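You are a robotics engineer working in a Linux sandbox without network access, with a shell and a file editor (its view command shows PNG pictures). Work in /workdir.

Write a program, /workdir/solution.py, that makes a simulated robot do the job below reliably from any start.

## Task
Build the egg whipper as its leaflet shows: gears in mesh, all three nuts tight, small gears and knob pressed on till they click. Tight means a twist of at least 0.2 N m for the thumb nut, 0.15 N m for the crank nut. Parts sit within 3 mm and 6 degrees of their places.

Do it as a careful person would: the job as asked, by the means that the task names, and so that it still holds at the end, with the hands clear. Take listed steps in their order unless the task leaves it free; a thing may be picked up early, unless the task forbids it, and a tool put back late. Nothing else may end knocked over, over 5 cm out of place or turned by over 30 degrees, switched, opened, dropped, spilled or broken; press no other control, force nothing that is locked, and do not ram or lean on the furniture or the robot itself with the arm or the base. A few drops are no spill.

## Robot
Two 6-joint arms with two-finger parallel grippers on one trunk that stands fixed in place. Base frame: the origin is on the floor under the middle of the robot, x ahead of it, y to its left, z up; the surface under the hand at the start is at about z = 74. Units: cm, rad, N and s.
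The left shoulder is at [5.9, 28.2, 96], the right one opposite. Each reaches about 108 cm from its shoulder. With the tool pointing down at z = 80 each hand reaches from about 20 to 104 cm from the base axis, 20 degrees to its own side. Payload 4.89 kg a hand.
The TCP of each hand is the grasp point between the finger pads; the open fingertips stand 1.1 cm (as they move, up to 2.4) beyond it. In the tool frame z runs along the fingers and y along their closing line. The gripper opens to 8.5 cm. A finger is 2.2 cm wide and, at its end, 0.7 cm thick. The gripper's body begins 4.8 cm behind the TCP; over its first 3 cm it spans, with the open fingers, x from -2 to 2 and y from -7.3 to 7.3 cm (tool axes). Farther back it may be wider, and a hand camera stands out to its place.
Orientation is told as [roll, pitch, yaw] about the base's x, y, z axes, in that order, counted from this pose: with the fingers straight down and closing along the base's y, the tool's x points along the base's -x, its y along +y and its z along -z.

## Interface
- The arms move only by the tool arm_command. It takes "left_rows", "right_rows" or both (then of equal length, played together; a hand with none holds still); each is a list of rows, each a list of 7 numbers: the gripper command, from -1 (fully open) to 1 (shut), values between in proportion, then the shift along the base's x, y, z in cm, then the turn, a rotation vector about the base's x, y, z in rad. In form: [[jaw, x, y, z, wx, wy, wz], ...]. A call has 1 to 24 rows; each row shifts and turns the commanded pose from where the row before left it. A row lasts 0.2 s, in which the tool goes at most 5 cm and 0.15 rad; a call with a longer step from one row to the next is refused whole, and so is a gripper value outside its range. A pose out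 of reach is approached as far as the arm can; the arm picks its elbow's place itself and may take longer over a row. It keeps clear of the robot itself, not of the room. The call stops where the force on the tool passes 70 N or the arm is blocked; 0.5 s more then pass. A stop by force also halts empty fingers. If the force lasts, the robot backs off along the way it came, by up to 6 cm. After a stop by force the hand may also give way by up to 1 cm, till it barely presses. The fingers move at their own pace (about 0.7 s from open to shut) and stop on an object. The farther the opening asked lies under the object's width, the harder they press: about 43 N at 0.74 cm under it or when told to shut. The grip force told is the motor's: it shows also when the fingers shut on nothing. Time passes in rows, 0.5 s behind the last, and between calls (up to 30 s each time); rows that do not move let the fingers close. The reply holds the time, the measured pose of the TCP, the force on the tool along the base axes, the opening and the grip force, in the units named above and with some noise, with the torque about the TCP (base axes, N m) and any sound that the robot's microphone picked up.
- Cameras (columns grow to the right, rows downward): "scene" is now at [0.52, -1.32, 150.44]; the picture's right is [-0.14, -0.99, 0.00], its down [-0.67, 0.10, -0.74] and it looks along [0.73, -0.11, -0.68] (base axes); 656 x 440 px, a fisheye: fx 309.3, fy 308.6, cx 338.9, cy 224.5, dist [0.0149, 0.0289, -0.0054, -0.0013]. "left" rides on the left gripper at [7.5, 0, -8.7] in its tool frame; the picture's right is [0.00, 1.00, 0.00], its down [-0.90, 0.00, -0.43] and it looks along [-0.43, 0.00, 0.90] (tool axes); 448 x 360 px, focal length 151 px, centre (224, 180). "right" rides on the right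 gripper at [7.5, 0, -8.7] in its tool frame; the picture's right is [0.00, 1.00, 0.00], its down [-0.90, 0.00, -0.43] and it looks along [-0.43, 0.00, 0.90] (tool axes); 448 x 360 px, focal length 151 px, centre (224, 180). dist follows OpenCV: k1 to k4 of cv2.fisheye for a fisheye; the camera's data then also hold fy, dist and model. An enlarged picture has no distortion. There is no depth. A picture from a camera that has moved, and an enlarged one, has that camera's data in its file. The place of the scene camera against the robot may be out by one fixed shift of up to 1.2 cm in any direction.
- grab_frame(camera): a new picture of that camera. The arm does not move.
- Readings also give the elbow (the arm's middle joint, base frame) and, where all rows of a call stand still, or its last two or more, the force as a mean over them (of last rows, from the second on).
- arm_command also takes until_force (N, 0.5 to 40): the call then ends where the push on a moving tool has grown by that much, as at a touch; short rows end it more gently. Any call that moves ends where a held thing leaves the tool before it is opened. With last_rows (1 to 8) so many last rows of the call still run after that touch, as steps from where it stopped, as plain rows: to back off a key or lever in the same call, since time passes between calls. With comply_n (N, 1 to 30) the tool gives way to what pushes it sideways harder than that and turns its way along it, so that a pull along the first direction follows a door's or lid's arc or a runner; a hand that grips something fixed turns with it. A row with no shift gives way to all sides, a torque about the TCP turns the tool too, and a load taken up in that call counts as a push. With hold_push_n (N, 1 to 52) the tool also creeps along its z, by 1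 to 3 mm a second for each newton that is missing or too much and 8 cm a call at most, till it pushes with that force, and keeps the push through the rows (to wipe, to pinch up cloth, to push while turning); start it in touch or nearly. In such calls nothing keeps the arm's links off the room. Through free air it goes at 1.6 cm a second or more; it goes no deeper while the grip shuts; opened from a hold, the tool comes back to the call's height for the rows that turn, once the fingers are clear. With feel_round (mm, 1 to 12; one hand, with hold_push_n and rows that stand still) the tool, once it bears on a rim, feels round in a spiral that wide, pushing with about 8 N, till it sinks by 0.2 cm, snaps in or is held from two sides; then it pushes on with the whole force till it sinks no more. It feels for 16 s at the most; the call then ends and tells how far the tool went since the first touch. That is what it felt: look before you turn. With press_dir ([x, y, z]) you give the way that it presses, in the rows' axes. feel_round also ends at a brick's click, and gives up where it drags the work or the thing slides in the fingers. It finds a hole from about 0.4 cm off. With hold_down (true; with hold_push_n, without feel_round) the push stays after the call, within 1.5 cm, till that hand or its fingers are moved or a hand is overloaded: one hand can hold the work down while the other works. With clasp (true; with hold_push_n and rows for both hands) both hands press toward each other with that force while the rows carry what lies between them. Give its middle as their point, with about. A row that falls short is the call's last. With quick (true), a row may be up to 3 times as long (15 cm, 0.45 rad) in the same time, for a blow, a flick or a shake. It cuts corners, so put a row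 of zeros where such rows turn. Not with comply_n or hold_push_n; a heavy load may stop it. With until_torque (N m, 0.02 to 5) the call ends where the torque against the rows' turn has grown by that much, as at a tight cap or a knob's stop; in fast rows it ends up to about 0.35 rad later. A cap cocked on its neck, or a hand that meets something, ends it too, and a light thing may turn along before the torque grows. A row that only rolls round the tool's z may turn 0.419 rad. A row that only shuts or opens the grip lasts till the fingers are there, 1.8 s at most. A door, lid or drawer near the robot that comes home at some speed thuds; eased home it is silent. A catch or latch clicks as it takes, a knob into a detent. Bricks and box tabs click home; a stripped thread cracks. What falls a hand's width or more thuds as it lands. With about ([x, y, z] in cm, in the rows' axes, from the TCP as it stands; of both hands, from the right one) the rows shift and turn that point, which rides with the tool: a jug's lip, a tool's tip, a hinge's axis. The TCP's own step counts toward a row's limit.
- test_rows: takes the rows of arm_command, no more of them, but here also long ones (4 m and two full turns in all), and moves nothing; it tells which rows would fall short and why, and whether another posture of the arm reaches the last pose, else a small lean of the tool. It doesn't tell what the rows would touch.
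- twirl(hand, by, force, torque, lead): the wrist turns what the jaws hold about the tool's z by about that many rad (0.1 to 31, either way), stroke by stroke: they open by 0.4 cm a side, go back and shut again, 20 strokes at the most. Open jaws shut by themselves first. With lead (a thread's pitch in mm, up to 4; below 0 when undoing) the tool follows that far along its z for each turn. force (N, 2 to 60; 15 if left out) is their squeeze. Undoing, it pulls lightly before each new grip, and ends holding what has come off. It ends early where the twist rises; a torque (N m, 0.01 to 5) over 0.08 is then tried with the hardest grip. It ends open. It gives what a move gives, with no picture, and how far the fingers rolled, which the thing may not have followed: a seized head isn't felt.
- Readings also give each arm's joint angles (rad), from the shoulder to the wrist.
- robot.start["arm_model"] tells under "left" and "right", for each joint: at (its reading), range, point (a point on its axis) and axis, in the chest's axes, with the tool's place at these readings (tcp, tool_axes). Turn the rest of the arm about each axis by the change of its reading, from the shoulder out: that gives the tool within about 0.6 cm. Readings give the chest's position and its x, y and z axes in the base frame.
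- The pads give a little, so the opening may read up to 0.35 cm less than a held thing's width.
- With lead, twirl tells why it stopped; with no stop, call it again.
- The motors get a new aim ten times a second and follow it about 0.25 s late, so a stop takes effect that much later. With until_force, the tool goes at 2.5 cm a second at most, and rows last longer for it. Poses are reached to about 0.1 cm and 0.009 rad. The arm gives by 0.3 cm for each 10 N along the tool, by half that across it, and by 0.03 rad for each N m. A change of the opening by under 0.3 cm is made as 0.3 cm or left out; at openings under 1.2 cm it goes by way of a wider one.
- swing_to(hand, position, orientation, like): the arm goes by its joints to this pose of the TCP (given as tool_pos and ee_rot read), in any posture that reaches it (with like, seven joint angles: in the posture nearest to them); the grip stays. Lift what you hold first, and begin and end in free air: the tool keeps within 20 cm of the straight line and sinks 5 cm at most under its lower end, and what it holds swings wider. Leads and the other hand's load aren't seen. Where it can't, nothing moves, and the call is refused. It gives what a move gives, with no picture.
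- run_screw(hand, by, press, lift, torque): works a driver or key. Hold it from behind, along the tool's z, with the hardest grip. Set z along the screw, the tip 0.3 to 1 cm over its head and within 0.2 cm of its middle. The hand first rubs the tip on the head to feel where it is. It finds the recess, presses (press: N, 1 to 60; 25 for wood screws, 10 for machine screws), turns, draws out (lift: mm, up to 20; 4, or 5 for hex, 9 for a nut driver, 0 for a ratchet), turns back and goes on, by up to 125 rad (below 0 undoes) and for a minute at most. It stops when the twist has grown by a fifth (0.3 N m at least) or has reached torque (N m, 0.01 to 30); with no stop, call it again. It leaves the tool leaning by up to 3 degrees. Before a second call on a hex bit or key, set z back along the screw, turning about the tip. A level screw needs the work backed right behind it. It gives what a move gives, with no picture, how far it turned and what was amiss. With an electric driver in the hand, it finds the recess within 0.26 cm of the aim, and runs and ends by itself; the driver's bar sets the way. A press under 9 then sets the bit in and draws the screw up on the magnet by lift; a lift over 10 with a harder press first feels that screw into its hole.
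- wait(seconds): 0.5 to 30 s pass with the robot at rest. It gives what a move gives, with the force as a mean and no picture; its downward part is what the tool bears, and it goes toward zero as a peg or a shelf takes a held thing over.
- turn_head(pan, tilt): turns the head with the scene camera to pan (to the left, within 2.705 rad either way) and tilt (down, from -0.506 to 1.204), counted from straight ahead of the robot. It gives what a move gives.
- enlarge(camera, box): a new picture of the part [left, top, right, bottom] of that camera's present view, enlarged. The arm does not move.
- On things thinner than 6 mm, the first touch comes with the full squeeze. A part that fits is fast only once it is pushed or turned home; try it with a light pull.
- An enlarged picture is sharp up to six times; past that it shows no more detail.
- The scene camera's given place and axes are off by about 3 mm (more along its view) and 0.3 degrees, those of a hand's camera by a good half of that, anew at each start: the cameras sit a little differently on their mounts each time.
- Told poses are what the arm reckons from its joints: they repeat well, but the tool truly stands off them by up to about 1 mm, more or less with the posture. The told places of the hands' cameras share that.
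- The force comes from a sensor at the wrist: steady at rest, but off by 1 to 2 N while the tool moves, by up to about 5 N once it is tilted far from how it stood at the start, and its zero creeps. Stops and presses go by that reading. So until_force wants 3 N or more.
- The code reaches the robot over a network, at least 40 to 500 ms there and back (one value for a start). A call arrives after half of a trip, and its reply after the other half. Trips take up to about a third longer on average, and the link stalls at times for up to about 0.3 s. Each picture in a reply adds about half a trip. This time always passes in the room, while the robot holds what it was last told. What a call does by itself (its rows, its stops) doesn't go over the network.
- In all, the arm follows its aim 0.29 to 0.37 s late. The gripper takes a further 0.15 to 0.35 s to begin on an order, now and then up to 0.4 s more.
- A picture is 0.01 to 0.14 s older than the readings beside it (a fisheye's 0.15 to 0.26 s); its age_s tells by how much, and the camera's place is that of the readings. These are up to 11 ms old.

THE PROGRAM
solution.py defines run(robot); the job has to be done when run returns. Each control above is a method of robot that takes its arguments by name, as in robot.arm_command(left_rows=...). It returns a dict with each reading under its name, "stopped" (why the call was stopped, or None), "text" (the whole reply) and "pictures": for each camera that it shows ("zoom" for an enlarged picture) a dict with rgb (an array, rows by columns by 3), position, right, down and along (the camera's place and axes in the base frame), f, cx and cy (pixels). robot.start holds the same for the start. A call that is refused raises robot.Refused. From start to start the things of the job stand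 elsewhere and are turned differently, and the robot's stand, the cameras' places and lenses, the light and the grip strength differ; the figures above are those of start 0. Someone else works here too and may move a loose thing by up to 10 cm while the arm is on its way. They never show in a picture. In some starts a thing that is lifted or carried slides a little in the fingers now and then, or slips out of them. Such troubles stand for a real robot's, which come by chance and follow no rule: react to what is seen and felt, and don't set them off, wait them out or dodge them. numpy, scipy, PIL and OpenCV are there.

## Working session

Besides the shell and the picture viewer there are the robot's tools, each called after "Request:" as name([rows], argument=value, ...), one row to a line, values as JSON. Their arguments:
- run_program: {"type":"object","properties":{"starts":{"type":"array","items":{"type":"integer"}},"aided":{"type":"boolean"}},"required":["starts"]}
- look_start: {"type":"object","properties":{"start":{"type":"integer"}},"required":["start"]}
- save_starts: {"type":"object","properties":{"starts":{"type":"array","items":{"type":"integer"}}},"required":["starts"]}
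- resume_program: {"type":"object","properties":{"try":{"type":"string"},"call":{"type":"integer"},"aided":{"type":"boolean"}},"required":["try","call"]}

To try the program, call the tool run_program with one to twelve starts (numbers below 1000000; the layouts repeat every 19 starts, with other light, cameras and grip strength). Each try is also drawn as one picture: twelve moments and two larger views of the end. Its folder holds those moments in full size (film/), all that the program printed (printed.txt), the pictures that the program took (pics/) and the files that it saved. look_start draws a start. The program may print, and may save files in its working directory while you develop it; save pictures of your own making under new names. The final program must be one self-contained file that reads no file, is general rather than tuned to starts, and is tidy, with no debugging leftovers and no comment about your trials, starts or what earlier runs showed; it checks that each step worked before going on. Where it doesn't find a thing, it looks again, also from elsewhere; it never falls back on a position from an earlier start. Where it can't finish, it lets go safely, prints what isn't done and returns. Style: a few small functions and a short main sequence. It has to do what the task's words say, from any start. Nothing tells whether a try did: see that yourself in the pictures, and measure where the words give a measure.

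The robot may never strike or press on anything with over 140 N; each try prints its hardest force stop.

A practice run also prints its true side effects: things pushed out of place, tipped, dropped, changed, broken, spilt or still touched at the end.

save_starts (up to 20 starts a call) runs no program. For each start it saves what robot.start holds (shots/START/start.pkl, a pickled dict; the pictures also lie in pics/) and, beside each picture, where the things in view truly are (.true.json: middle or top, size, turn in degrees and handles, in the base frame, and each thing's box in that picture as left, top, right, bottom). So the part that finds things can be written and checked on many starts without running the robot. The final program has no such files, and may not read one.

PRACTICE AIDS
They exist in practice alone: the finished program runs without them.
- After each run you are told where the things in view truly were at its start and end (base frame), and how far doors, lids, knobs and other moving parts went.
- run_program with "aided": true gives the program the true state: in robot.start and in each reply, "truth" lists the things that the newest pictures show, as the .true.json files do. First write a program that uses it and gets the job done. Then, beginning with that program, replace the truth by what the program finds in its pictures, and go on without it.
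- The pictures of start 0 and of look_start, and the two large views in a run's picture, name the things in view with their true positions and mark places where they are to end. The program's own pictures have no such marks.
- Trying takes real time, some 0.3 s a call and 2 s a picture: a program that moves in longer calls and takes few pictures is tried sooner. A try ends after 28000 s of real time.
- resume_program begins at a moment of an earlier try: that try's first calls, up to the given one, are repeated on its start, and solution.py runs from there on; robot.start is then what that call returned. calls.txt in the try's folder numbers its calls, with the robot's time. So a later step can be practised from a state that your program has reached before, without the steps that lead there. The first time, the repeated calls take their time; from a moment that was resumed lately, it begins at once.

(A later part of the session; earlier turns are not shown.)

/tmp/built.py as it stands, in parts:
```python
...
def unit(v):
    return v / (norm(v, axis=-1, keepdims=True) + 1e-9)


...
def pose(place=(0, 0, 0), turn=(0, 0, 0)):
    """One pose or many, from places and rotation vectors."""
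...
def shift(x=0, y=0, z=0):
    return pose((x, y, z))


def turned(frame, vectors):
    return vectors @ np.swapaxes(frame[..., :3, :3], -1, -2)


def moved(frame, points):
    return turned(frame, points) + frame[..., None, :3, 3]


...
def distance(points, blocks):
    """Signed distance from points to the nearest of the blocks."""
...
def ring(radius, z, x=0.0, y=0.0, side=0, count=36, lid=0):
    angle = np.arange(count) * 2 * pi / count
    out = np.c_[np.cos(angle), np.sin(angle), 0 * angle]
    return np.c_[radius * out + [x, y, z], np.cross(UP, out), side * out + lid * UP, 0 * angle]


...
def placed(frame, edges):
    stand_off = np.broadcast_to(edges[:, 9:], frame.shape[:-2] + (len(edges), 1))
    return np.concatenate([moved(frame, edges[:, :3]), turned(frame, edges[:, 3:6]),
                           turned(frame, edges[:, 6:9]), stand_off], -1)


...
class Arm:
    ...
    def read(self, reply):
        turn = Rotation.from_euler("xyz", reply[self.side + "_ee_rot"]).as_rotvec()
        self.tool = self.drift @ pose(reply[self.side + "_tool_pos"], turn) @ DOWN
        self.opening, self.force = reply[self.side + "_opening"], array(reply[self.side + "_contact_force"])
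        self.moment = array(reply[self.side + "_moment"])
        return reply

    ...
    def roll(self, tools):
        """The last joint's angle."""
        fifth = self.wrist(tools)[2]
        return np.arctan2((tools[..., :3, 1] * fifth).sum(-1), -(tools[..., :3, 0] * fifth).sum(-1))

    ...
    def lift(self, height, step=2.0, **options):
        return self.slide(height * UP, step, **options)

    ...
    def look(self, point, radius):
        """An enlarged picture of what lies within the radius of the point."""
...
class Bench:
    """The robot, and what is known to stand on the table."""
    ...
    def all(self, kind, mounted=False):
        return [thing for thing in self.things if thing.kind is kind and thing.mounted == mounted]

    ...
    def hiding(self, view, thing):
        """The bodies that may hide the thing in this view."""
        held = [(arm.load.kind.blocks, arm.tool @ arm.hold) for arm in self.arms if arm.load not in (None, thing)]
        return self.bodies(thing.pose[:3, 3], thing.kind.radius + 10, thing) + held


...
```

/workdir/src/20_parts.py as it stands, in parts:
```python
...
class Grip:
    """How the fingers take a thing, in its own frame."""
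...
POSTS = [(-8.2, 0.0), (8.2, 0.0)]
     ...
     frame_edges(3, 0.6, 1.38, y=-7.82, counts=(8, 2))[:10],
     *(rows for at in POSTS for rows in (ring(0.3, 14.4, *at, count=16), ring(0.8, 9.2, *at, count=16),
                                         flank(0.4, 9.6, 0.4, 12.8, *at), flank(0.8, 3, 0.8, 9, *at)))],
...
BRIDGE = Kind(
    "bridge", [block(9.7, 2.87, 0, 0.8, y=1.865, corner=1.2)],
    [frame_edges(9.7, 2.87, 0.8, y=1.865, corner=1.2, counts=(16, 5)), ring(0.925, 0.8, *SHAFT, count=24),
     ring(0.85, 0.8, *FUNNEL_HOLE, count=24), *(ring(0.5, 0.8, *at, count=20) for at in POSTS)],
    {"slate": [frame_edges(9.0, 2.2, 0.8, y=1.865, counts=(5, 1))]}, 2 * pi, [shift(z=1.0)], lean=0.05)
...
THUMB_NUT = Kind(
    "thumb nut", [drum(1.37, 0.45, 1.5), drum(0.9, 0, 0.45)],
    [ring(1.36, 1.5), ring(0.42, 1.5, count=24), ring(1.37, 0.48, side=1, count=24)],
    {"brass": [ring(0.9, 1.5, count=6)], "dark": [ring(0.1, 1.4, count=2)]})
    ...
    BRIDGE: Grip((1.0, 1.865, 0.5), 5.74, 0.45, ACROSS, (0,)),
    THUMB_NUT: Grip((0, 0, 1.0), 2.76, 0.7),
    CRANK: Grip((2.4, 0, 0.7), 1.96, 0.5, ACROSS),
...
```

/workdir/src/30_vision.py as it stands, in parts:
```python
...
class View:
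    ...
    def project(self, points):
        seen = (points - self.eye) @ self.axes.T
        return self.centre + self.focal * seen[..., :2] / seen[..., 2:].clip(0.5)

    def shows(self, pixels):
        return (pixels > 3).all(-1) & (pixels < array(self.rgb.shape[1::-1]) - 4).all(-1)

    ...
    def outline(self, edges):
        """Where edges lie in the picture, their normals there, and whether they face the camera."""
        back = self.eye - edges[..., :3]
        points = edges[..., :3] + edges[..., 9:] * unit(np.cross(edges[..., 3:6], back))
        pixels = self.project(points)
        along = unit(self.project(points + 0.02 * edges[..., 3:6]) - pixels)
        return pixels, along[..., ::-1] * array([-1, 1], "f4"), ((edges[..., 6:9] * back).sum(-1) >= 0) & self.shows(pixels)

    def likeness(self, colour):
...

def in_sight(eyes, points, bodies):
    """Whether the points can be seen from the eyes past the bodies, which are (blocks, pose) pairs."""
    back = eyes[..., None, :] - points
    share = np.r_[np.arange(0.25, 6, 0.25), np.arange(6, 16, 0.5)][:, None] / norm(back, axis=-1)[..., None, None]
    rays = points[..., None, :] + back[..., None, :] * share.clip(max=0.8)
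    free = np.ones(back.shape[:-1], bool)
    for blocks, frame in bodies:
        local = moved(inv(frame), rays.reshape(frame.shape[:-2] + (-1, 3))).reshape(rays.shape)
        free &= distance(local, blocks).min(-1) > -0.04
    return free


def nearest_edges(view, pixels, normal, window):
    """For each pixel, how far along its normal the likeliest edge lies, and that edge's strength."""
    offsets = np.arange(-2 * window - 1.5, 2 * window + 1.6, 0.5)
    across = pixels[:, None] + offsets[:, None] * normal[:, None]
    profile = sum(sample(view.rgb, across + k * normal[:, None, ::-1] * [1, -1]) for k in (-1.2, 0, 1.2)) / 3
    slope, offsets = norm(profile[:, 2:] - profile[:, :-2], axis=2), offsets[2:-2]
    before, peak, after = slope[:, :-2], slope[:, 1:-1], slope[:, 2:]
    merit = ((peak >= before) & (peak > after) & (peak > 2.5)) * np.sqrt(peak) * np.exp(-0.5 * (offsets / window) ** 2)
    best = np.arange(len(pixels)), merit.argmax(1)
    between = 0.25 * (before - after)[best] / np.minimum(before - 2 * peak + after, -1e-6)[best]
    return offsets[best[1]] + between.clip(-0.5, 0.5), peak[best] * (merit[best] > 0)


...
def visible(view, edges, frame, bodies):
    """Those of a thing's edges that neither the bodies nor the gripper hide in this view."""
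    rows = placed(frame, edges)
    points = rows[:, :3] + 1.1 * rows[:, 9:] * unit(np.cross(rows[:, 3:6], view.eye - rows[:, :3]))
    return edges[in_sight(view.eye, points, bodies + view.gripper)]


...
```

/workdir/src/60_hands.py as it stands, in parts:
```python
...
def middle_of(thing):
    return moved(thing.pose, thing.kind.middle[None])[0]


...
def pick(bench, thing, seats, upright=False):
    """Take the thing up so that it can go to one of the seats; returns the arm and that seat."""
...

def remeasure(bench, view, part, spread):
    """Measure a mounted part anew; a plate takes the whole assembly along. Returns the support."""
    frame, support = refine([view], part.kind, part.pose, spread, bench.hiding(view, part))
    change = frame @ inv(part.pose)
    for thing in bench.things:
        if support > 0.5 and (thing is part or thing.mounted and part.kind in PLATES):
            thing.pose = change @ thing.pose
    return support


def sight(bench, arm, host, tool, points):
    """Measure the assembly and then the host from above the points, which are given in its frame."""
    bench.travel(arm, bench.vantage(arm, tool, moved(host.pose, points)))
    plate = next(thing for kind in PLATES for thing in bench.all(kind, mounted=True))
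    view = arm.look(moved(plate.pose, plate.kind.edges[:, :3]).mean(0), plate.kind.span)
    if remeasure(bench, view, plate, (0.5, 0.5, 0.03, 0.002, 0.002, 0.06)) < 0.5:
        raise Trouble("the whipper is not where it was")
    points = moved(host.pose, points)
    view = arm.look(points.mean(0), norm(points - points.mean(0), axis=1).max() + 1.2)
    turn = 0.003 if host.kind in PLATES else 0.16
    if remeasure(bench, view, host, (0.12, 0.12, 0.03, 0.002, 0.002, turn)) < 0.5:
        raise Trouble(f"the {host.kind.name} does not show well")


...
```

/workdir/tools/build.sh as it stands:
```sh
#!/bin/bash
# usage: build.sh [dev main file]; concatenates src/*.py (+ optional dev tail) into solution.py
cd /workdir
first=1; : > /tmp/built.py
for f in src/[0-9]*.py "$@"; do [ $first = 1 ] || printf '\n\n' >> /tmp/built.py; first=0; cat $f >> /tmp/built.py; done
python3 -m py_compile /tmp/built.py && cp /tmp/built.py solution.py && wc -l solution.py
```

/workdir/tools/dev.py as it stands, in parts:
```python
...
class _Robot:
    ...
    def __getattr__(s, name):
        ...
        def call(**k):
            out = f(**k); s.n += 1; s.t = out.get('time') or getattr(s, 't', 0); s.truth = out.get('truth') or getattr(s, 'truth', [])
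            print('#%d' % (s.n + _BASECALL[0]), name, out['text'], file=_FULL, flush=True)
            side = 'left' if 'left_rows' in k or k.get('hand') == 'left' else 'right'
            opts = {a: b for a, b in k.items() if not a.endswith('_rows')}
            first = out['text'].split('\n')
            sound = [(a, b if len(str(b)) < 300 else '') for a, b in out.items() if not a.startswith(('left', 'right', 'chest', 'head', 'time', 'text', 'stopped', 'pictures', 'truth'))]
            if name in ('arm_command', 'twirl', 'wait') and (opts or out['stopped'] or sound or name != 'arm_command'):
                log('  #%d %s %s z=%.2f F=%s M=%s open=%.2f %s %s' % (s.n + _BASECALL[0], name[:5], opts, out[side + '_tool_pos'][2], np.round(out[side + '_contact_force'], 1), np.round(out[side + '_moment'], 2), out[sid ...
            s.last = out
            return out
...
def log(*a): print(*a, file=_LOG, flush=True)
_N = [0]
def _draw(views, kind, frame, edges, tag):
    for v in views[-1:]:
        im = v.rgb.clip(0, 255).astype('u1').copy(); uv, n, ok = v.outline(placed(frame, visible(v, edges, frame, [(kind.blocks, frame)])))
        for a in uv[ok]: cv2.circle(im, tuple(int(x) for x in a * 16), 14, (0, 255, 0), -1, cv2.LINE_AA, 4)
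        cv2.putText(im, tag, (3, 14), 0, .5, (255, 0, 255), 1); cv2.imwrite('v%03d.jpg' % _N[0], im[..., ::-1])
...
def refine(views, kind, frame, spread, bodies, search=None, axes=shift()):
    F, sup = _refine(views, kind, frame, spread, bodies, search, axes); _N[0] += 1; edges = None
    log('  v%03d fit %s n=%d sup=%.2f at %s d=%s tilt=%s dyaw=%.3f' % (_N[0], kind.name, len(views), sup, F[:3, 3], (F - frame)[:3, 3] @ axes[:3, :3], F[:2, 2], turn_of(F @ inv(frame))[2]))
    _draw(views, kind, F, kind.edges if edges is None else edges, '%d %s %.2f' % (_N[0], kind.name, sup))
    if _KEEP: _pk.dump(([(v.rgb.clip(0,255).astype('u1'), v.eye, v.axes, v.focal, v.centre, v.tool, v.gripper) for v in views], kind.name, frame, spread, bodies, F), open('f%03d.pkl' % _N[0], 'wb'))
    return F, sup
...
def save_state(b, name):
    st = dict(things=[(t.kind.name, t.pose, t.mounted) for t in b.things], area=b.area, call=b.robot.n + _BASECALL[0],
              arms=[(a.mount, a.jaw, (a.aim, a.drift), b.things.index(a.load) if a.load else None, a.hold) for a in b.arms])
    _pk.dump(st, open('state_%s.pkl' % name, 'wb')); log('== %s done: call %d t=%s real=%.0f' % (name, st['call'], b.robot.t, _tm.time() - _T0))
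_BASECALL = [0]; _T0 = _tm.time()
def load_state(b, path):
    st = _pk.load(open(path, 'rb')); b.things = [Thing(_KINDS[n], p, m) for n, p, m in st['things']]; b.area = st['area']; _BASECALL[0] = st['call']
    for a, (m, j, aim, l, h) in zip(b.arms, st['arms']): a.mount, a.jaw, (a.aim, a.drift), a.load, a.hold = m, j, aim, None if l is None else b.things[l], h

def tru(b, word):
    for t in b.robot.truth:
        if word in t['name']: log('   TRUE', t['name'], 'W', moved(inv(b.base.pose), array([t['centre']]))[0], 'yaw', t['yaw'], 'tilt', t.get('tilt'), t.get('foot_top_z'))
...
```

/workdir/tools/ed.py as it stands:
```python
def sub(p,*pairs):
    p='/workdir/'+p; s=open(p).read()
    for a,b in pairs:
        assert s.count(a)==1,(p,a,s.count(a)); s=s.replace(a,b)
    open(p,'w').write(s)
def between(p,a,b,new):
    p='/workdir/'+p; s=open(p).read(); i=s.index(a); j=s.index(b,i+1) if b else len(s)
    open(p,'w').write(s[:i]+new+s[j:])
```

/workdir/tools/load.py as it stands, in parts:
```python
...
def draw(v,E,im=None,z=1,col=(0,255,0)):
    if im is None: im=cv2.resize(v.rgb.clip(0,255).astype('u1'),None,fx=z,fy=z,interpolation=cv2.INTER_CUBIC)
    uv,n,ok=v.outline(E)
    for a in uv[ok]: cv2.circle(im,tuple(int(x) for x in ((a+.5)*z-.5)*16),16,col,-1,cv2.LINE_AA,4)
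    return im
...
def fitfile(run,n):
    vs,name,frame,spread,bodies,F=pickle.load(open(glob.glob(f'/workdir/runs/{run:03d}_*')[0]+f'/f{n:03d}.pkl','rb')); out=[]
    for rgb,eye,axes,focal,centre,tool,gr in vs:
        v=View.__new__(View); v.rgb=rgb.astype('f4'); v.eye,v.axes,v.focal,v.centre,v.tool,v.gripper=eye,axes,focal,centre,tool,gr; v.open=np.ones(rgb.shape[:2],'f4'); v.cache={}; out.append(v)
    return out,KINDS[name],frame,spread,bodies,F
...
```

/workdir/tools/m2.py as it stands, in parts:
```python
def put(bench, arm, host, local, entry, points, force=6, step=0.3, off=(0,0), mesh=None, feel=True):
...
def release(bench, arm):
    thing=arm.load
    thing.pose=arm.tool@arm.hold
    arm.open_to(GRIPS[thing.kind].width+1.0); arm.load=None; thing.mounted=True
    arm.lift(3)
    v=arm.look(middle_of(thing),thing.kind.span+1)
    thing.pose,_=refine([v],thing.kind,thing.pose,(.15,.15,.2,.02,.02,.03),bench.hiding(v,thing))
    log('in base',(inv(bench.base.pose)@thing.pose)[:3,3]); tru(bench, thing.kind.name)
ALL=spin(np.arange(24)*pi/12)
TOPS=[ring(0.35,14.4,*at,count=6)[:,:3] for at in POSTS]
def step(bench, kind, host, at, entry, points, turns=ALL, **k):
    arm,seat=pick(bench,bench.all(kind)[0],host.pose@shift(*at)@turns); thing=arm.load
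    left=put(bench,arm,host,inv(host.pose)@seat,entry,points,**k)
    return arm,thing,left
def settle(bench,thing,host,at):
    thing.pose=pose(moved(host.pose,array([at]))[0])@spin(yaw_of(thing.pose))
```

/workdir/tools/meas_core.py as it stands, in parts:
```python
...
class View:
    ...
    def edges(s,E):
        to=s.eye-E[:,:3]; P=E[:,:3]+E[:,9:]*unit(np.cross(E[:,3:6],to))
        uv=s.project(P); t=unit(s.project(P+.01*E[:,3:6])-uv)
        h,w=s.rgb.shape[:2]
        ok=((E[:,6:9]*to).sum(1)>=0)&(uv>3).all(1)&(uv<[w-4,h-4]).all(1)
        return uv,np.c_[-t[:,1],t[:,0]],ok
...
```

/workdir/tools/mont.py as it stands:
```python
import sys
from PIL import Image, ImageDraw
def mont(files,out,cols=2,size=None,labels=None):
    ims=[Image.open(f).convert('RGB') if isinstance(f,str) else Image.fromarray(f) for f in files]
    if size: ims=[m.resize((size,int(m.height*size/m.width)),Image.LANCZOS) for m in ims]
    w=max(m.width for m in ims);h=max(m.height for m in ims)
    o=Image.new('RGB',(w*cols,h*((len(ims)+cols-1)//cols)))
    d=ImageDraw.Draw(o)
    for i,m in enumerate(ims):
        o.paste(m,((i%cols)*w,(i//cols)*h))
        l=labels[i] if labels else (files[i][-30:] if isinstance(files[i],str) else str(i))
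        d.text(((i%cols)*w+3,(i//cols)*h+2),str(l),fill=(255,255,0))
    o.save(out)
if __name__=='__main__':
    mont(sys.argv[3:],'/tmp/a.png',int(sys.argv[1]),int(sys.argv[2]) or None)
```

View /tmp/vv.png

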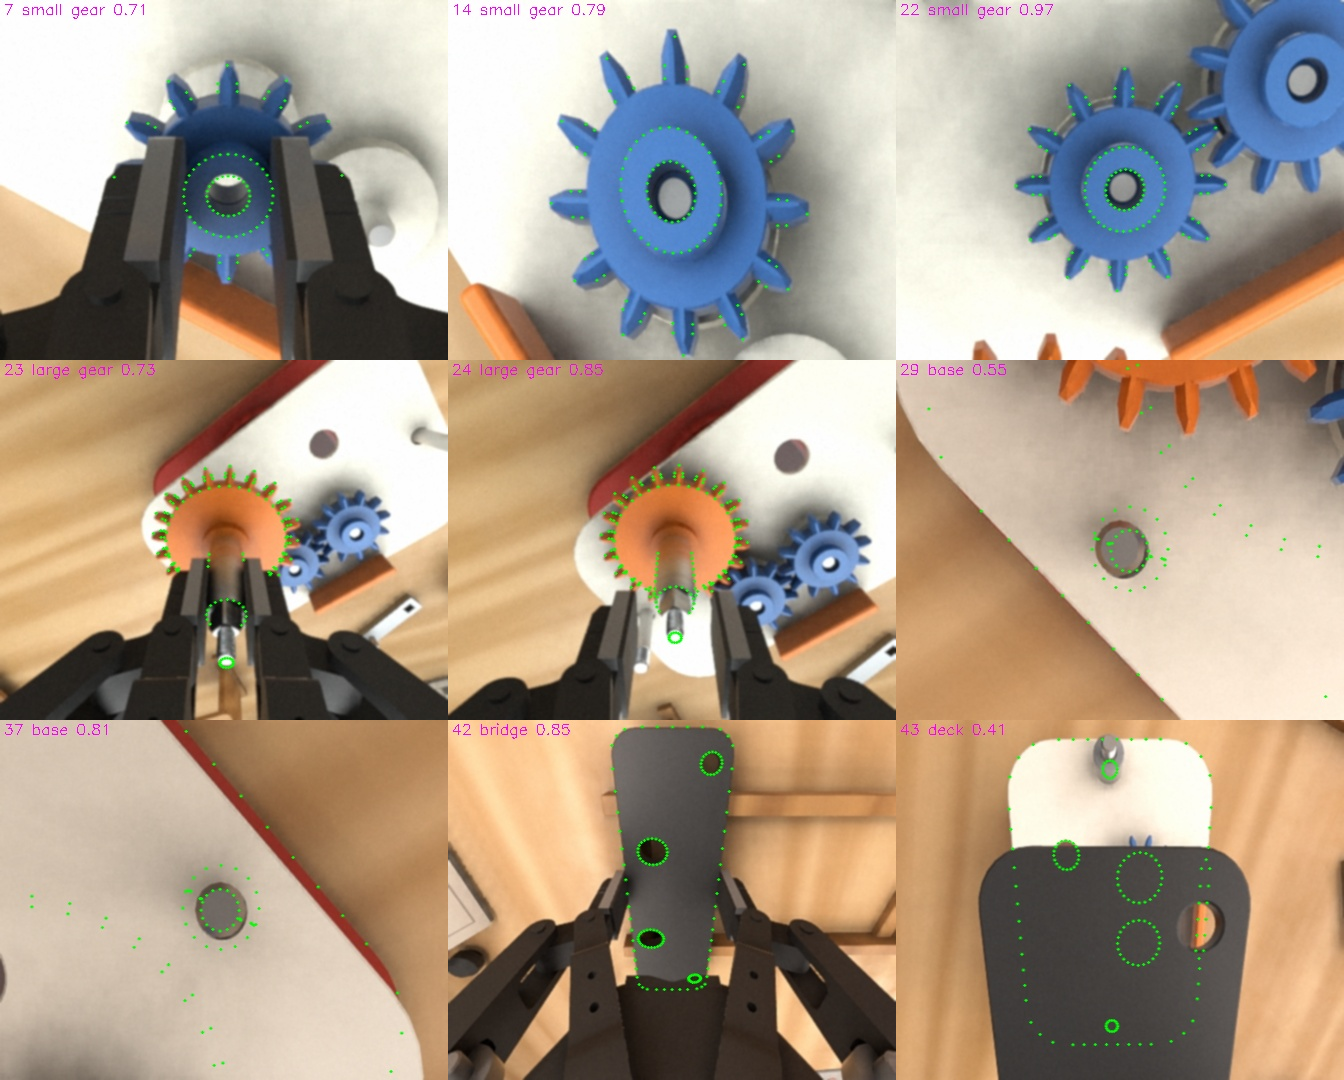

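```bash
cd /workdir && python3 - <<'EOF'
exec(open('/workdir/tools/ed.py').read())
between('src/30_vision.py','def in_sight(','def nearest_edges(','''def in_sight(eyes, points, bodies):
    """Whether the points can be seen from the eyes past the bodies, which are (blocks, pose) pairs."""
    back = eyes[..., None, :] - points
    starts, free = points + 0.25 * unit(back), np.ones(back.shape[:-1], bool)
    for blocks, frame in bodies:
        start, way = moved(inv(frame), starts), turned(inv(frame), 0.9 * back) + 1e-9
        for one in blocks:
            enter, leave = np.sort((array(one[5:]) - start[..., 2:]) / way[..., 2:]).clip(0, 1).T
            nearest = (((one[:2] - start[..., :2]) * way[..., :2]).sum(-1) / (way[..., :2] ** 2).sum(-1)).T
            shares = [enter + part * (leave - enter) for part in (0.15, 0.5, 0.85)] + [nearest.clip(enter, leave)]
            inside = distance(start + array([share.T for share in shares])[..., None] * way, [one]).min(0)
            free &= inside > -0.02
    return free


''')
sub('src/30_vision.py',('''        back = self.eye - edges[..., :3]
        points = edges[..., :3] + edges[..., 9:] * unit(np.cross(edges[..., 3:6], back))
        pixels = self.project(points)
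        along = unit(self.project(points + 0.02 * edges[..., 3:6]) - pixels)
        return pixels, along[..., ::-1] * array([-1, 1], "f4"), ((edges[..., 6:9] * back).sum(-1) >= 0) & self.shows(pixels)
''','''        back = unit(self.eye - edges[..., :3])
        aside = np.cross(edges[..., 3:6], back)
        points = edges[..., :3] + edges[..., 9:] * unit(aside)
        pixels = self.project(points)
        along = unit(self.project(points + 0.02 * edges[..., 3:6]) - pixels)
        faces = ((edges[..., 6:9] * back).sum(-1) >= 0) & (norm(aside, axis=-1) > 0.2)
        return pixels, along[..., ::-1] * array([-1, 1], "f4"), faces & self.shows(pixels)
'''))
sub('src/20_parts.py',("(ring(0.3, 14.4, *at, count=16), ring(0.8, 9.2, *at, count=16),","(ring(0.3, 14.4, *at, count=20), ring(0.4, 14.3, *at, count=20), ring(0.8, 9.2, *at, count=16),"))
sub('tools/dev.py',("def _draw(views, kind, frame, edges, tag):","def _draw(views, kind, frame, edges, tag, bodies=[]):"),("[(kind.blocks, frame)])))","bodies + [(kind.blocks, frame)])))"),("kind.name, sup))\n    if","kind.name, sup), bodies)\n    if"))
EOF
cat >> tools/load.py <<'EOF'
def refit(run,n,spread=None,search=None,z=1,axes=shift()):
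    vs,k,fr,sp,b,F=fitfile(run,n); G,sup=refine(vs,k,fr,sp if spread is None else spread,b,search,axes)
    print(run,n,k.name,'sup %.2f'%sup,G[:3,3],'vs old',(G-F)[:3,3],G[:2,2])
    return draw(vs[-1],placed(G,visible(vs[-1],k.edges,G,b+[(k.blocks,G)])),z=z)
EOF
cat > /tmp/a.py <<'EOF'
exec(open('/workdir/tools/load.py').read())
t=time.time()
ims=[refit(16,29,search=(.25,.25,0,0,0,0)),refit(16,37,search=(.25,.25,0,0,0,0)),refit(16,43),refit(16,36),refit(16,23),refit(16,31)]
print(time.time()-t)
mont(ims,'/tmp/a.png',3)
EOF
python3 /tmp/a.py
```

```text
16 29 base sup 0.92 [49.807 -4.834 74.034] vs old [-0.11  -0.106 -0.002] [-0.001 -0.   ]
16 37 base sup 0.98 [49.837 -4.808 74.03 ] vs old [ 0.001  0.    -0.001] [-0.001  0.   ]
16 43 deck sup 0.96 [49.979 -4.789 83.231] vs old [-0.007 -0.001  0.   ] [-0.002  0.   ]
16 36 deck sup 0.91 [49.928 -4.809 83.233] vs old [ 0.002 -0.     0.   ] [-0.001  0.   ]
16 23 large gear sup 0.73 [47.543 -9.029 87.146] vs old [ 0. -0.  0.] [-0.    -0.001]
16 31 sleeve sup 0.82 [ 51.839 -12.705  89.481] vs old [ 0.    -0.002  0.001] [0.004 0.002]
0.30007147789001465
```

View /tmp/a.png

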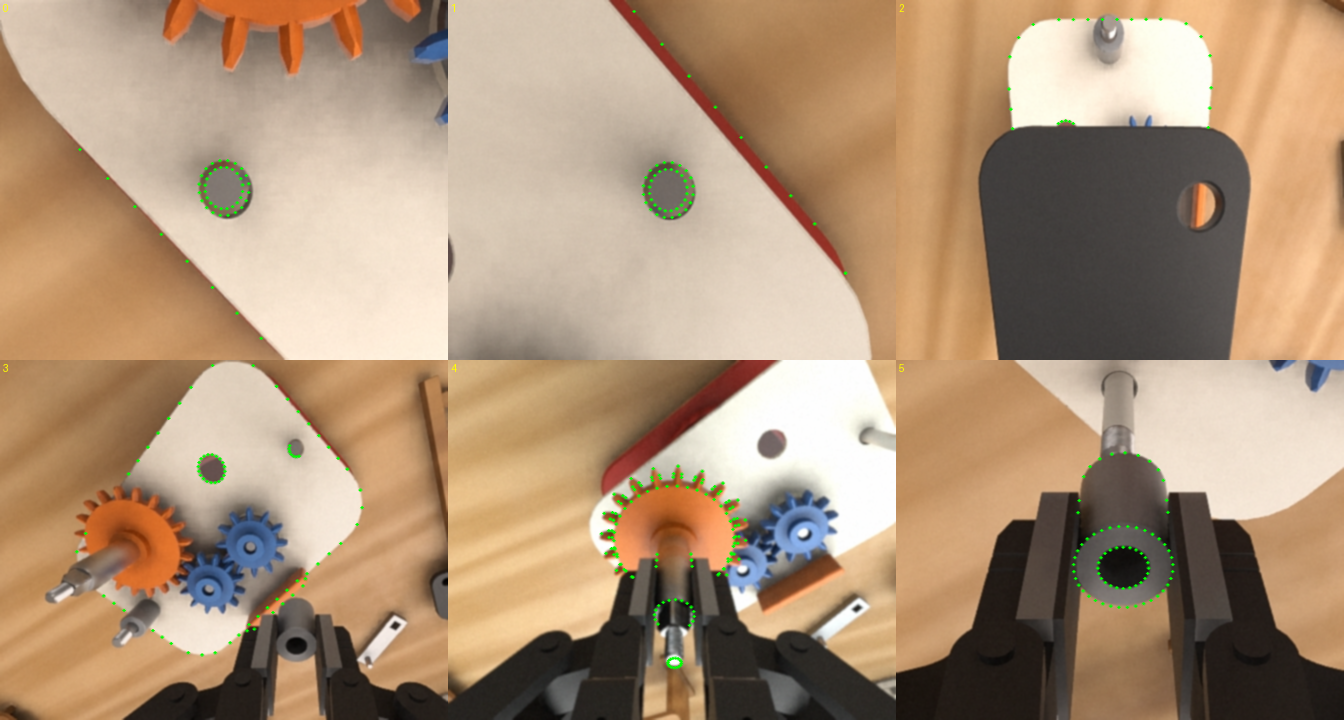

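```bash
cd /workdir && python3 - <<'EOF'
exec(open('/workdir/tools/ed.py').read())
sub('src/60_hands.py',("def remeasure(bench, view, part, spread):","def remeasure(bench, view, part, spread, search=None):"),("spread, bench.hiding(view, part))","spread, bench.hiding(view, part), search)"),
("(0.12, 0.12, 0.03, 0.002, 0.002, turn)) < 0.5","(0.25, 0.25, 0.03, 0.002, 0.002, turn)) < 0.5"))
sub('src/20_parts.py',("THUMB_NUT: Grip((0, 0, 1.0), 2.76, 0.7)","THUMB_NUT: Grip((0, 0, 1.0), 2.76, 0.6)"))
EOF
cat > tools/m4.py <<'EOF'
def run(robot):
    bench=Bench(_Robot(robot)); R=bench.robot
    load_state(bench,'/workdir/runs/016_start0/state_sleeves.pkl')
    base=bench.base
    arm,thing,left=step(bench,BRIDGE,base,(0,0,12.4),6.4,np.vstack(TOPS),turns=shift()[None]); release(bench,arm); settle(bench,thing,base,(0,0,12.4))
    save_state(bench,'bridge')
    arm,seat=pick(bench,bench.all(THUMB_NUT)[0],base.pose@shift(*POSTS[1],13.2)@ALL,upright=True); thing=arm.load
    left=put(bench,arm,base,inv(base.pose)@seat,1.2,TOPS[1],feel=False)
    log('hold',arm.hold[:3,3],'roll',arm.roll(arm.tool))
    save_state(bench,'nuton')
    for i in range(5):
        arm.read(R.twirl(hand=arm.side,by=6.28,force=15,torque=0.25,lead=2)); log(R.last['text'].split('\n')[-2:], 'roll',arm.roll(arm.tool))
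        v=arm.look(middle_of(thing),2.5); thing.pose,_=refine([v],THUMB_NUT,thing.pose,(.05,.05,.4,.005,.005,0),[]); tru(bench,'thumb'); tru(bench,'base')
EOF
tools/build.sh tools/dev.py tools/m2.py tools/m4.py
```

```text
1140 solution.py
```

Request:
resume_program(try="runs/016_start0", call=250, aided=true)

```text
start 0: the program ran to its end; ended at 593 s after 48 calls; force stops 0; side effects: none; picture: runs/017_start0/film.png
truly, at the start (base frame, cm): whipper base middle [50.4, -4.7, 81.2], turned 104.0 degrees; whipper bowl middle [57.3, -26.9, 77.8], turned -71.0 degrees; gear deck middle [47.9, 19.6, 76.2], turned -4.0 degrees; bridge plate middle [70.0, 17.7, 75.8], turned -100.0 degrees; beater middle [85.7, -41.4, 78.2], turned 165.0 degrees; beater middle [63.9, -39.7, 78.2], turned 174.0 degrees; large gear middle [71.4, -10.2, 78.5], turned 31.0 degrees; spacer sleeve middle [60.8, 35.2, 75.3], turned -49.0 degrees; spacer sleeve middle [45.0, 30.0, 75.3], turned -47.0 degrees; crank arm middle [71.3, 0.9, 75.2], turned -61.0 degrees; funnel middle [95.5, -29.4, 77.3], turned -68.0 degrees; yolk strainer middle [82.7, -34.4, 74.9], turned 80.0 degrees; small gear middle [38.3, -26.9, 74.8], turned -76.0 degrees; small gear middle [42.5, -35.1, 74.8], turned 21.0 degrees; thumb nut middle [79.0, 27.4, 74.8], turned -52.0 degrees; thumb nut middle [42.3, 40.8, 74.8], turned 52.0 degrees
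truly, at the end (base frame, cm): whipper base middle [50.4, -4.6, 81.2], turned 104.0 degrees; whipper bowl middle [49.9, -4.7, 79.4], turned 137.0 degrees; gear deck middle [49.9, -4.8, 84.5], turned 104.0 degrees; bridge plate middle [48.0, -5.2, 86.8], turned 104.0 degrees; beater middle [52.3, -6.5, 81.6], turned -146.0 degrees; beater middle [51.3, -2.3, 81.6], turned -150.0 degrees; large gear middle [47.3, -9.1, 88.3], turned -63.0 degrees; spacer sleeve middle [47.9, 3.1, 85.1], turned -72.0 degrees; spacer sleeve middle [51.7, -12.7, 85.1], turned -73.0 degrees; crank arm middle [71.3, 0.9, 75.2], turned -61.0 degrees; funnel middle [95.5, -29.4, 77.3], turned -68.0 degrees; yolk strainer middle [82.7, -34.4, 74.9], turned 80.0 degrees; small gear middle [52.3, -6.5, 85.4], turned -107.0 degrees; small gear middle [51.3, -2.3, 85.4], turned 60.0 degrees; thumb nut middle [79.0, 27.4, 74.8], turned -52.0 degrees; thumb nut middle [47.9, 3.2, 88.1], turned 45.0 degrees
```

```bash
cd /workdir && cat runs/017_start0/log.txt | cut -c1-530
```

```text
  v001 fit bridge n=1 sup=1.00 at [68.196 18.032 75.334] d=[-0.001  0.023  0.106] tilt=[-0.012  0.008] dyaw=-0.002
  v002 fit bridge n=2 sup=1.00 at [68.18  18.028 75.346] d=[-0.017 -0.004  0.012] tilt=[-0.005  0.003] dyaw=0.001
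  #257 arm_c {'until_force': 5.0} z=77.31 F=[ 0.7 -0.6 -0.4] M=[0.09 0.11 0.  ] open=7.20  
  v003 fit bridge n=1 sup=0.82 at [68.256 17.998 75.366] d=[ 0.042 -0.032  0.003] tilt=[-0.005 -0.001] dyaw=0.002
  v004 fit deck n=1 sup=0.98 at [49.915 -4.843 83.231] d=[ 0.093 -0.038 -0.001] tilt=[-0.001  0.   ] dyaw=0.001
  v005 fit base n=1 sup=0.89 at [49.828 -4.816 74.028] d=[-0.101  0.03  -0.003] tilt=[-0.002  0.   ] dyaw=0.000
  v006 fit bridge n=1 sup=0.84 at [49.829 -4.82  93.825] d=[ 0.     0.008 -0.001] tilt=[ 0.001 -0.004] dyaw=-0.002
lined [ 0.02  -0.007 -0.002] [ 4.403  2.562 -4.933]
  #266 arm_c {'until_force': 6} z=88.78 F=[ 2.2 -1.3 -1.5] M=[0.16 0.15 0.08] open=5.80  
  #267 arm_c {'until_force': 6} z=88.36 F=[ 0.5 -0.8  0.5] M=[0.08 0.06 0.01] open=5.80 stopped in row 4 (left hand): FORCE 
left [-0.025 -0.035 -0.048]
  v007 fit bridge n=1 sup=0.87 at [49.821 -4.858 86.356] d=[ 0.037 -0.009 -0.024] tilt=[-0.003 -0.003] dyaw=0.005
in base [-0.046 -0.001 12.328]
   TRUE bridge plate W [ 0.047  1.848 12.775] yaw 104.0 tilt 4 [86.2, 87.4]
== bridge done: call 270 t=419.5 real=201
  v008 fit thumb nut n=1 sup=0.98 at [42.249 40.792 74.055] d=[0.015 0.011 0.055] tilt=[-0. -0.] dyaw=-0.000
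  v009 fit thumb nut n=2 sup=0.92 at [42.25  40.795 74.041] d=[ 0.001  0.003 -0.014] tilt=[ 0. -0.] dyaw=0.000
  #277 arm_c {'until_force': 5.0} z=76.73 F=[ 0.8 -1.2  0.1] M=[0.17 0.13 0.  ] open=4.20  
  v010 fit thumb nut n=1 sup=0.90 at [42.281 40.797 74.003] d=[-0.016  0.055 -0.   ] tilt=[-0.003 -0.004] dyaw=0.000
  v011 fit bridge n=1 sup=0.84 at [49.821 -4.818 86.426] d=[ 0.013 -0.005 -0.002] tilt=[-0. -0.] dyaw=0.008
  v012 fit base n=1 sup=0.98 at [49.916 -4.841 74.026] d=[ 0.075 -0.021 -0.   ] tilt=[-0.002  0.001] dyaw=-0.000
  v013 fit thumb nut n=1 sup=0.92 at [47.935  3.145 89.463] d=[-0.003  0.002 -0.001] tilt=[-0.006  0.   ] dyaw=0.000
  v014 fit thumb nut n=1 sup=0.92 at [47.945  3.154 89.405] d=[-0.001  0.001 -0.   ] tilt=[-0.006 -0.   ] dyaw=0.000
lined [ 0.034  0.03  -0.012] [ 0.824 -4.284  2.34 ]
  #288 arm_c {'until_force': 6} z=90.70 F=[ 0.  -0.7  0.4] M=[0.06 0.04 0.01] open=2.77 stopped in row 8 (left hand): FORCE 
left [-0.003  0.     0.778]
hold [ 0.011 -0.003  2.741] roll 0.5541984739654406
== nuton done: call 288 t=442.0 real=222
  #289 twirl {'hand': 'left', 'by': 6.28, 'force': 15, 'torque': 0.25, 'lead': 2} z=90.65 F=[ 1.1 -1.3  0.4] M=[ 0.19  0.16 -0.02] open=4.12  [('fingers rolled', 6.283), ('strokes', 4)]
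['fingers rolled: 6.283', 'strokes: 4'] roll 0.5576253403599462
  v015 fit thumb nut n=1 sup=0.32 at [47.931  3.163 88.917] d=[-0.014  0.009 -0.488] tilt=[-0.006  0.   ] dyaw=-0.000
   TRUE thumb nut W [ 8.274 -0.01  14.583] yaw 47.0 tilt 0 [87.9, 89.4]
   TRUE whipper base W [ 0.109 -0.539  7.174] yaw 104.0 tilt 0 [74.0, 88.4]
  #291 twirl {'hand': 'left', 'by': 6.28, 'force': 15, 'torque': 0.25, 'lead': 2} z=90.49 F=[ 0.5 -1.1 -0.8] M=[ 0.15  0.09 -0.02] open=4.12  [('fingers rolled', 6.283), ('strokes', 4)]
['fingers rolled: 6.283', 'strokes: 4'] roll 0.5629369196619043
  v016 fit thumb nut n=1 sup=0.30 at [47.933  3.163 88.819] d=[ 0.003 -0.    -0.098] tilt=[-0.006 -0.   ] dyaw=0.000
   TRUE thumb nut W [ 8.275 -0.01  14.483] yaw 45.0 tilt 0 [87.7, 89.2]
   TRUE whipper base W [ 0.109 -0.539  7.174] yaw 104.0 tilt 0 [74.0, 88.4]
  #293 twirl {'hand': 'left', 'by': 6.28, 'force': 15, 'torque': 0.25, 'lead': 2} z=90.43 F=[ 0.1 -1.4 -0.1] M=[ 0.2   0.04 -0.02] open=4.12  [('fingers rolled', 6.283), ('strokes', 4)]
['fingers rolled: 6.283', 'strokes: 4'] roll 0.5642410876737215
  v017 fit thumb nut n=1 sup=0.30 at [47.933  3.159 88.659] d=[ 0.    -0.004 -0.16 ] tilt=[-0.006  0.   ] dyaw=-0.000
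   TRUE thumb nut W [ 8.275 -0.01  14.383] yaw 45.0 tilt 0 [87.6, 89.1]
   TRUE whipper base W [ 0.109 -0.539  7.174] yaw 104.0 tilt 0 [74.0, 88.4]
  #295 twirl {'hand': 'left', 'by': 6.28, 'force': 15, 'torque': 0.25, 'lead': 2} z=90.32 F=[ 1.1 -1.3  0. ] M=[ 0.18  0.18 -0.03] open=4.12  [('fingers rolled', 6.283), ('strokes', 4)]
['fingers rolled: 6.283', 'strokes: 4'] roll 0.5642108331987145
  v018 fit thumb nut n=1 sup=0.34 at [47.926  3.145 88.541] d=[-0.007 -0.014 -0.118] tilt=[-0.006 -0.   ] dyaw=0.000
   TRUE thumb nut W [ 8.275 -0.009 14.183] yaw 45.0 tilt 0 [87.5, 89.0]
   TRUE whipper base W [ 0.109 -0.539  7.174] yaw 104.0 tilt 0 [74.0, 88.4]
  #297 twirl {'hand': 'left', 'by': 6.28, 'force': 15, 'torque': 0.25, 'lead': 2} z=90.19 F=[ 0.8 -1.4 -0.7] M=[ 0.2   0.14 -0.04] open=4.12  [('fingers rolled', 6.283), ('strokes', 4)]
['fingers rolled: 6.283', 'strokes: 4'] roll 0.5650761763029812
  v019 fit thumb nut n=1 sup=0.37 at [47.905  3.131 88.374] d=[-0.022 -0.014 -0.167] tilt=[-0.007 -0.   ] dyaw=0.000
   TRUE thumb nut W [ 8.275 -0.009 14.083] yaw 45.0 tilt 0 [87.4, 88.9]
   TRUE whipper base W [ 0.109 -0.539  7.174] yaw 104.0 tilt 0 [74.0, 88.4]
```

```bash
cd /workdir
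python3 - <<'EOF'
exec(open('/workdir/tools/ed.py').read())
sub('tools/dev.py',("log('  #%d %s %s z=","log('  #%d r%.0f %s %s z="),("(s.n + _BASECALL[0], name[:5],","(s.n + _BASECALL[0], _tm.time() - _T0, name[:5],"))
EOF
cat > tools/m4.py <<'EOF'
def run(robot):
    bench=Bench(_Robot(robot)); R=bench.robot
    load_state(bench,'/workdir/runs/017_start0/state_nuton.pkl'); _BASECALL[0]=298
    base=bench.base; arm=bench.arms[0]; arm.read(robot.start); arm.aim=arm.tool; thing=arm.load
    def tighten(thing):
        for i in range(3):
            arm.read(R.twirl(hand=arm.side,by=31,force=15,torque=0.28,lead=1.25)); arm.aim=arm.tool
            log(R.last['text'].split('\n')[-4:])
            if R.last['fingers rolled']<30.5: break
        arm.load=None; thing.mounted=True; settle(bench,thing,base,(*at,13.2)); arm.jaw=1-2*arm.opening/8.5
        arm.lift(3)
        v=arm.look(middle_of(thing),2.5); thing.pose,_=refine([v],THUMB_NUT,thing.pose,(.15,.15,.4,.005,.005,0),[]); tru(bench,'thumb'); tru(bench,'base'); tru(bench,'bridge')
    at=POSTS[1]; tighten(thing)
    save_state(bench,'nut1')
    at=POSTS[0]
    arm,seat=pick(bench,bench.all(THUMB_NUT)[0],base.pose@shift(*at,13.2)@ALL,upright=True); thing=arm.load
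    left=put(bench,arm,base,inv(base.pose)@seat,1.2,TOPS[0],feel=False)
    tighten(thing)
    save_state(bench,'nut2')
EOF
tools/build.sh tools/dev.py tools/m2.py tools/m4.py
```

```text
1146 solution.py
```

Request:
resume_program(try="runs/017_start0", call=298, aided=true)

```text
start 0: the program ran to its end; ended at 548 s after 26 calls; force stops 0; side effects: none; picture: runs/018_start0/film.png
truly, at the start (base frame, cm): whipper base middle [50.4, -4.7, 81.2], turned 104.0 degrees; whipper bowl middle [57.3, -26.9, 77.8], turned -71.0 degrees; gear deck middle [47.9, 19.6, 76.2], turned -4.0 degrees; bridge plate middle [70.0, 17.7, 75.8], turned -100.0 degrees; beater middle [85.7, -41.4, 78.2], turned 165.0 degrees; beater middle [63.9, -39.7, 78.2], turned 174.0 degrees; large gear middle [71.4, -10.2, 78.5], turned 31.0 degrees; spacer sleeve middle [60.8, 35.2, 75.3], turned -49.0 degrees; spacer sleeve middle [45.0, 30.0, 75.3], turned -47.0 degrees; crank arm middle [71.3, 0.9, 75.2], turned -61.0 degrees; funnel middle [95.5, -29.4, 77.3], turned -68.0 degrees; yolk strainer middle [82.7, -34.4, 74.9], turned 80.0 degrees; small gear middle [38.3, -26.9, 74.8], turned -76.0 degrees; small gear middle [42.5, -35.1, 74.8], turned 21.0 degrees; thumb nut middle [79.0, 27.4, 74.8], turned -52.0 degrees; thumb nut middle [42.3, 40.8, 74.8], turned 52.0 degrees
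truly, at the end (base frame, cm): whipper base middle [50.4, -4.6, 81.2], turned 104.0 degrees; whipper bowl middle [50.0, -4.7, 79.4], turned 136.0 degrees; gear deck middle [49.8, -4.9, 84.5], turned 104.0 degrees; bridge plate middle [54.9, 8.1, 75.6], turned 151.0 degrees; beater middle [52.3, -6.5, 81.6], turned -146.0 degrees; large gear middle [47.4, -9.1, 88.3], turned -63.0 degrees; spacer sleeve middle [47.8, 3.1, 85.1], turned -72.0 degrees; spacer sleeve middle [51.7, -12.7, 85.1], turned -73.0 degrees; crank arm middle [71.3, 0.9, 75.2], turned -61.0 degrees; yolk strainer middle [82.7, -34.4, 74.9], turned 80.0 degrees; small gear middle [52.3, -6.5, 85.4], turned -106.0 degrees; small gear middle [51.3, -2.4, 85.4], turned 59.0 degrees; thumb nut middle [51.7, -12.8, 88.4], turned -73.0 degrees; crank nut middle [89.1, 22.6, 74.8], turned -126.0 degrees; crank knob middle [55.4, 35.0, 75.2], turned 147.0 degrees; beater rack middle [72.5, -28.5, 77.6], turned -90.0 degrees
```

```bash
cd /workdir; cat runs/018_start0/log.txt | cut -c1-630
```

```text
  #299 r52 twirl {'hand': 'left', 'by': 31, 'force': 15, 'torque': 0.28, 'lead': 1.25} z=88.59 F=[ 0.9 -0.5 -0.1] M=[0.06 0.15 0.  ] open=0.00 the jaws are shut, and hold nothing [('fingers rolled', 0.0), ('strokes', 0)]
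['head pan, tilt: [0.0, 0.798]', 'fingers rolled: 0.0', 'strokes: 0', 'stopped: the jaws are shut, and hold nothing']
  v001 fit thumb nut n=1 sup=0.42 at [47.885  3.187 86.813] d=[-0.025  0.063 -0.404] tilt=[0. 0.] dyaw=-0.000
   TRUE thumb nut W [ 24.248 -36.02    0.748] yaw -52.0 tilt 0 [74.0, 75.5]
   TRUE thumb nut W [46.127 -3.651  0.817] yaw 52.0 tilt 0 [74.0, 75.5]
   TRUE whipper base W [ 0.109 -0.539  7.174] yaw 104.0 tilt 0 [74.0, 88.4]
   TRUE bridge plate W [11.349 -7.969  1.575] yaw 151.0 tilt 11 [73.9, 77.3]
== nut1 done: call 301 t=458.6 real=54
  v002 fit thumb nut n=1 sup=1.00 at [79.04  27.411 74.004] d=[ 0.006 -0.005  0.004] tilt=[ 0. -0.] dyaw=-0.000
  v003 fit thumb nut n=2 sup=0.96 at [79.051 27.395 74.024] d=[ 0.011 -0.017  0.019] tilt=[0. 0.] dyaw=0.000
  #308 r61 arm_c {'until_force': 5.0} z=76.81 F=[-0.2 -1.1 -0.1] M=[ 0.16 -0.01  0.  ] open=4.20  
  v004 fit thumb nut n=1 sup=0.96 at [79.06  27.442 74.031] d=[-0.017 -0.004 -0.001] tilt=[ 0.002 -0.006] dyaw=-0.000
  v005 fit bridge n=1 sup=0.70 at [49.607 -4.639 86.426] d=[-0.288  0.193 -0.   ] tilt=[-0.  0.] dyaw=-0.027
  v006 fit base n=1 sup=0.92 at [50.008 -4.8   74.024] d=[ 0.38  -0.151 -0.002] tilt=[-0.001  0.001] dyaw=0.000
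  v007 fit thumb nut n=1 sup=0.87 at [ 51.716 -12.732  89.43 ] d=[-0.001  0.001  0.002] tilt=[-0.004 -0.004] dyaw=0.000
  v008 fit thumb nut n=1 sup=0.86 at [ 51.684 -12.888  89.363] d=[0.    0.001 0.003] tilt=[-0.002 -0.006] dyaw=0.000
  v009 fit thumb nut n=1 sup=0.89 at [ 51.816 -12.765  89.352] d=[0.    0.001 0.003] tilt=[-0.003 -0.007] dyaw=0.000
lined [ 0.052  0.034 -0.078] [ 7.655 -1.34   2.499]
  #321 r79 arm_c {'until_force': 6} z=90.79 F=[ 1.3 -0.7  0.3] M=[ 0.06  0.22 -0.02] open=2.80 stopped in row 7 (left hand): FORCE 
left [-0.019 -0.002  0.762]
  #322 r162 twirl {'hand': 'left', 'by': 31, 'force': 15, 'torque': 0.28, 'lead': 1.25} z=90.48 F=[ 0.8 -1.   0. ] M=[ 0.16  0.13 -0.01] open=4.20  [('fingers rolled', 17.977), ('strokes', 7)]
['chest axes: [[1.0, 0.0, 0.0], [0.0, 1.0, 0.0], [0.0, 0.0, 1.0]]', 'head pan, tilt: [0.0, 0.798]', 'fingers rolled: 17.977', 'strokes: 7']
  v010 fit thumb nut n=1 sup=0.85 at [ 51.686 -12.784  87.597] d=[-0.078  0.015  0.367] tilt=[-0.001  0.   ] dyaw=-0.000
   TRUE thumb nut W [-8.188  0.061 14.37 ] yaw -73.0 tilt 0 [87.6, 89.1]
   TRUE thumb nut W [46.187 -2.336  0.81 ] yaw 52.0 tilt 0 [74.0, 75.5]
   TRUE whipper base W [ 0.104 -0.435  7.176] yaw 104.0 tilt 0 [74.0, 88.4]
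   TRUE bridge plate W [11.535 -7.568  1.576] yaw 151.0 tilt 11 [73.9, 77.3]
== nut2 done: call 324 t=547.2 real=164
```

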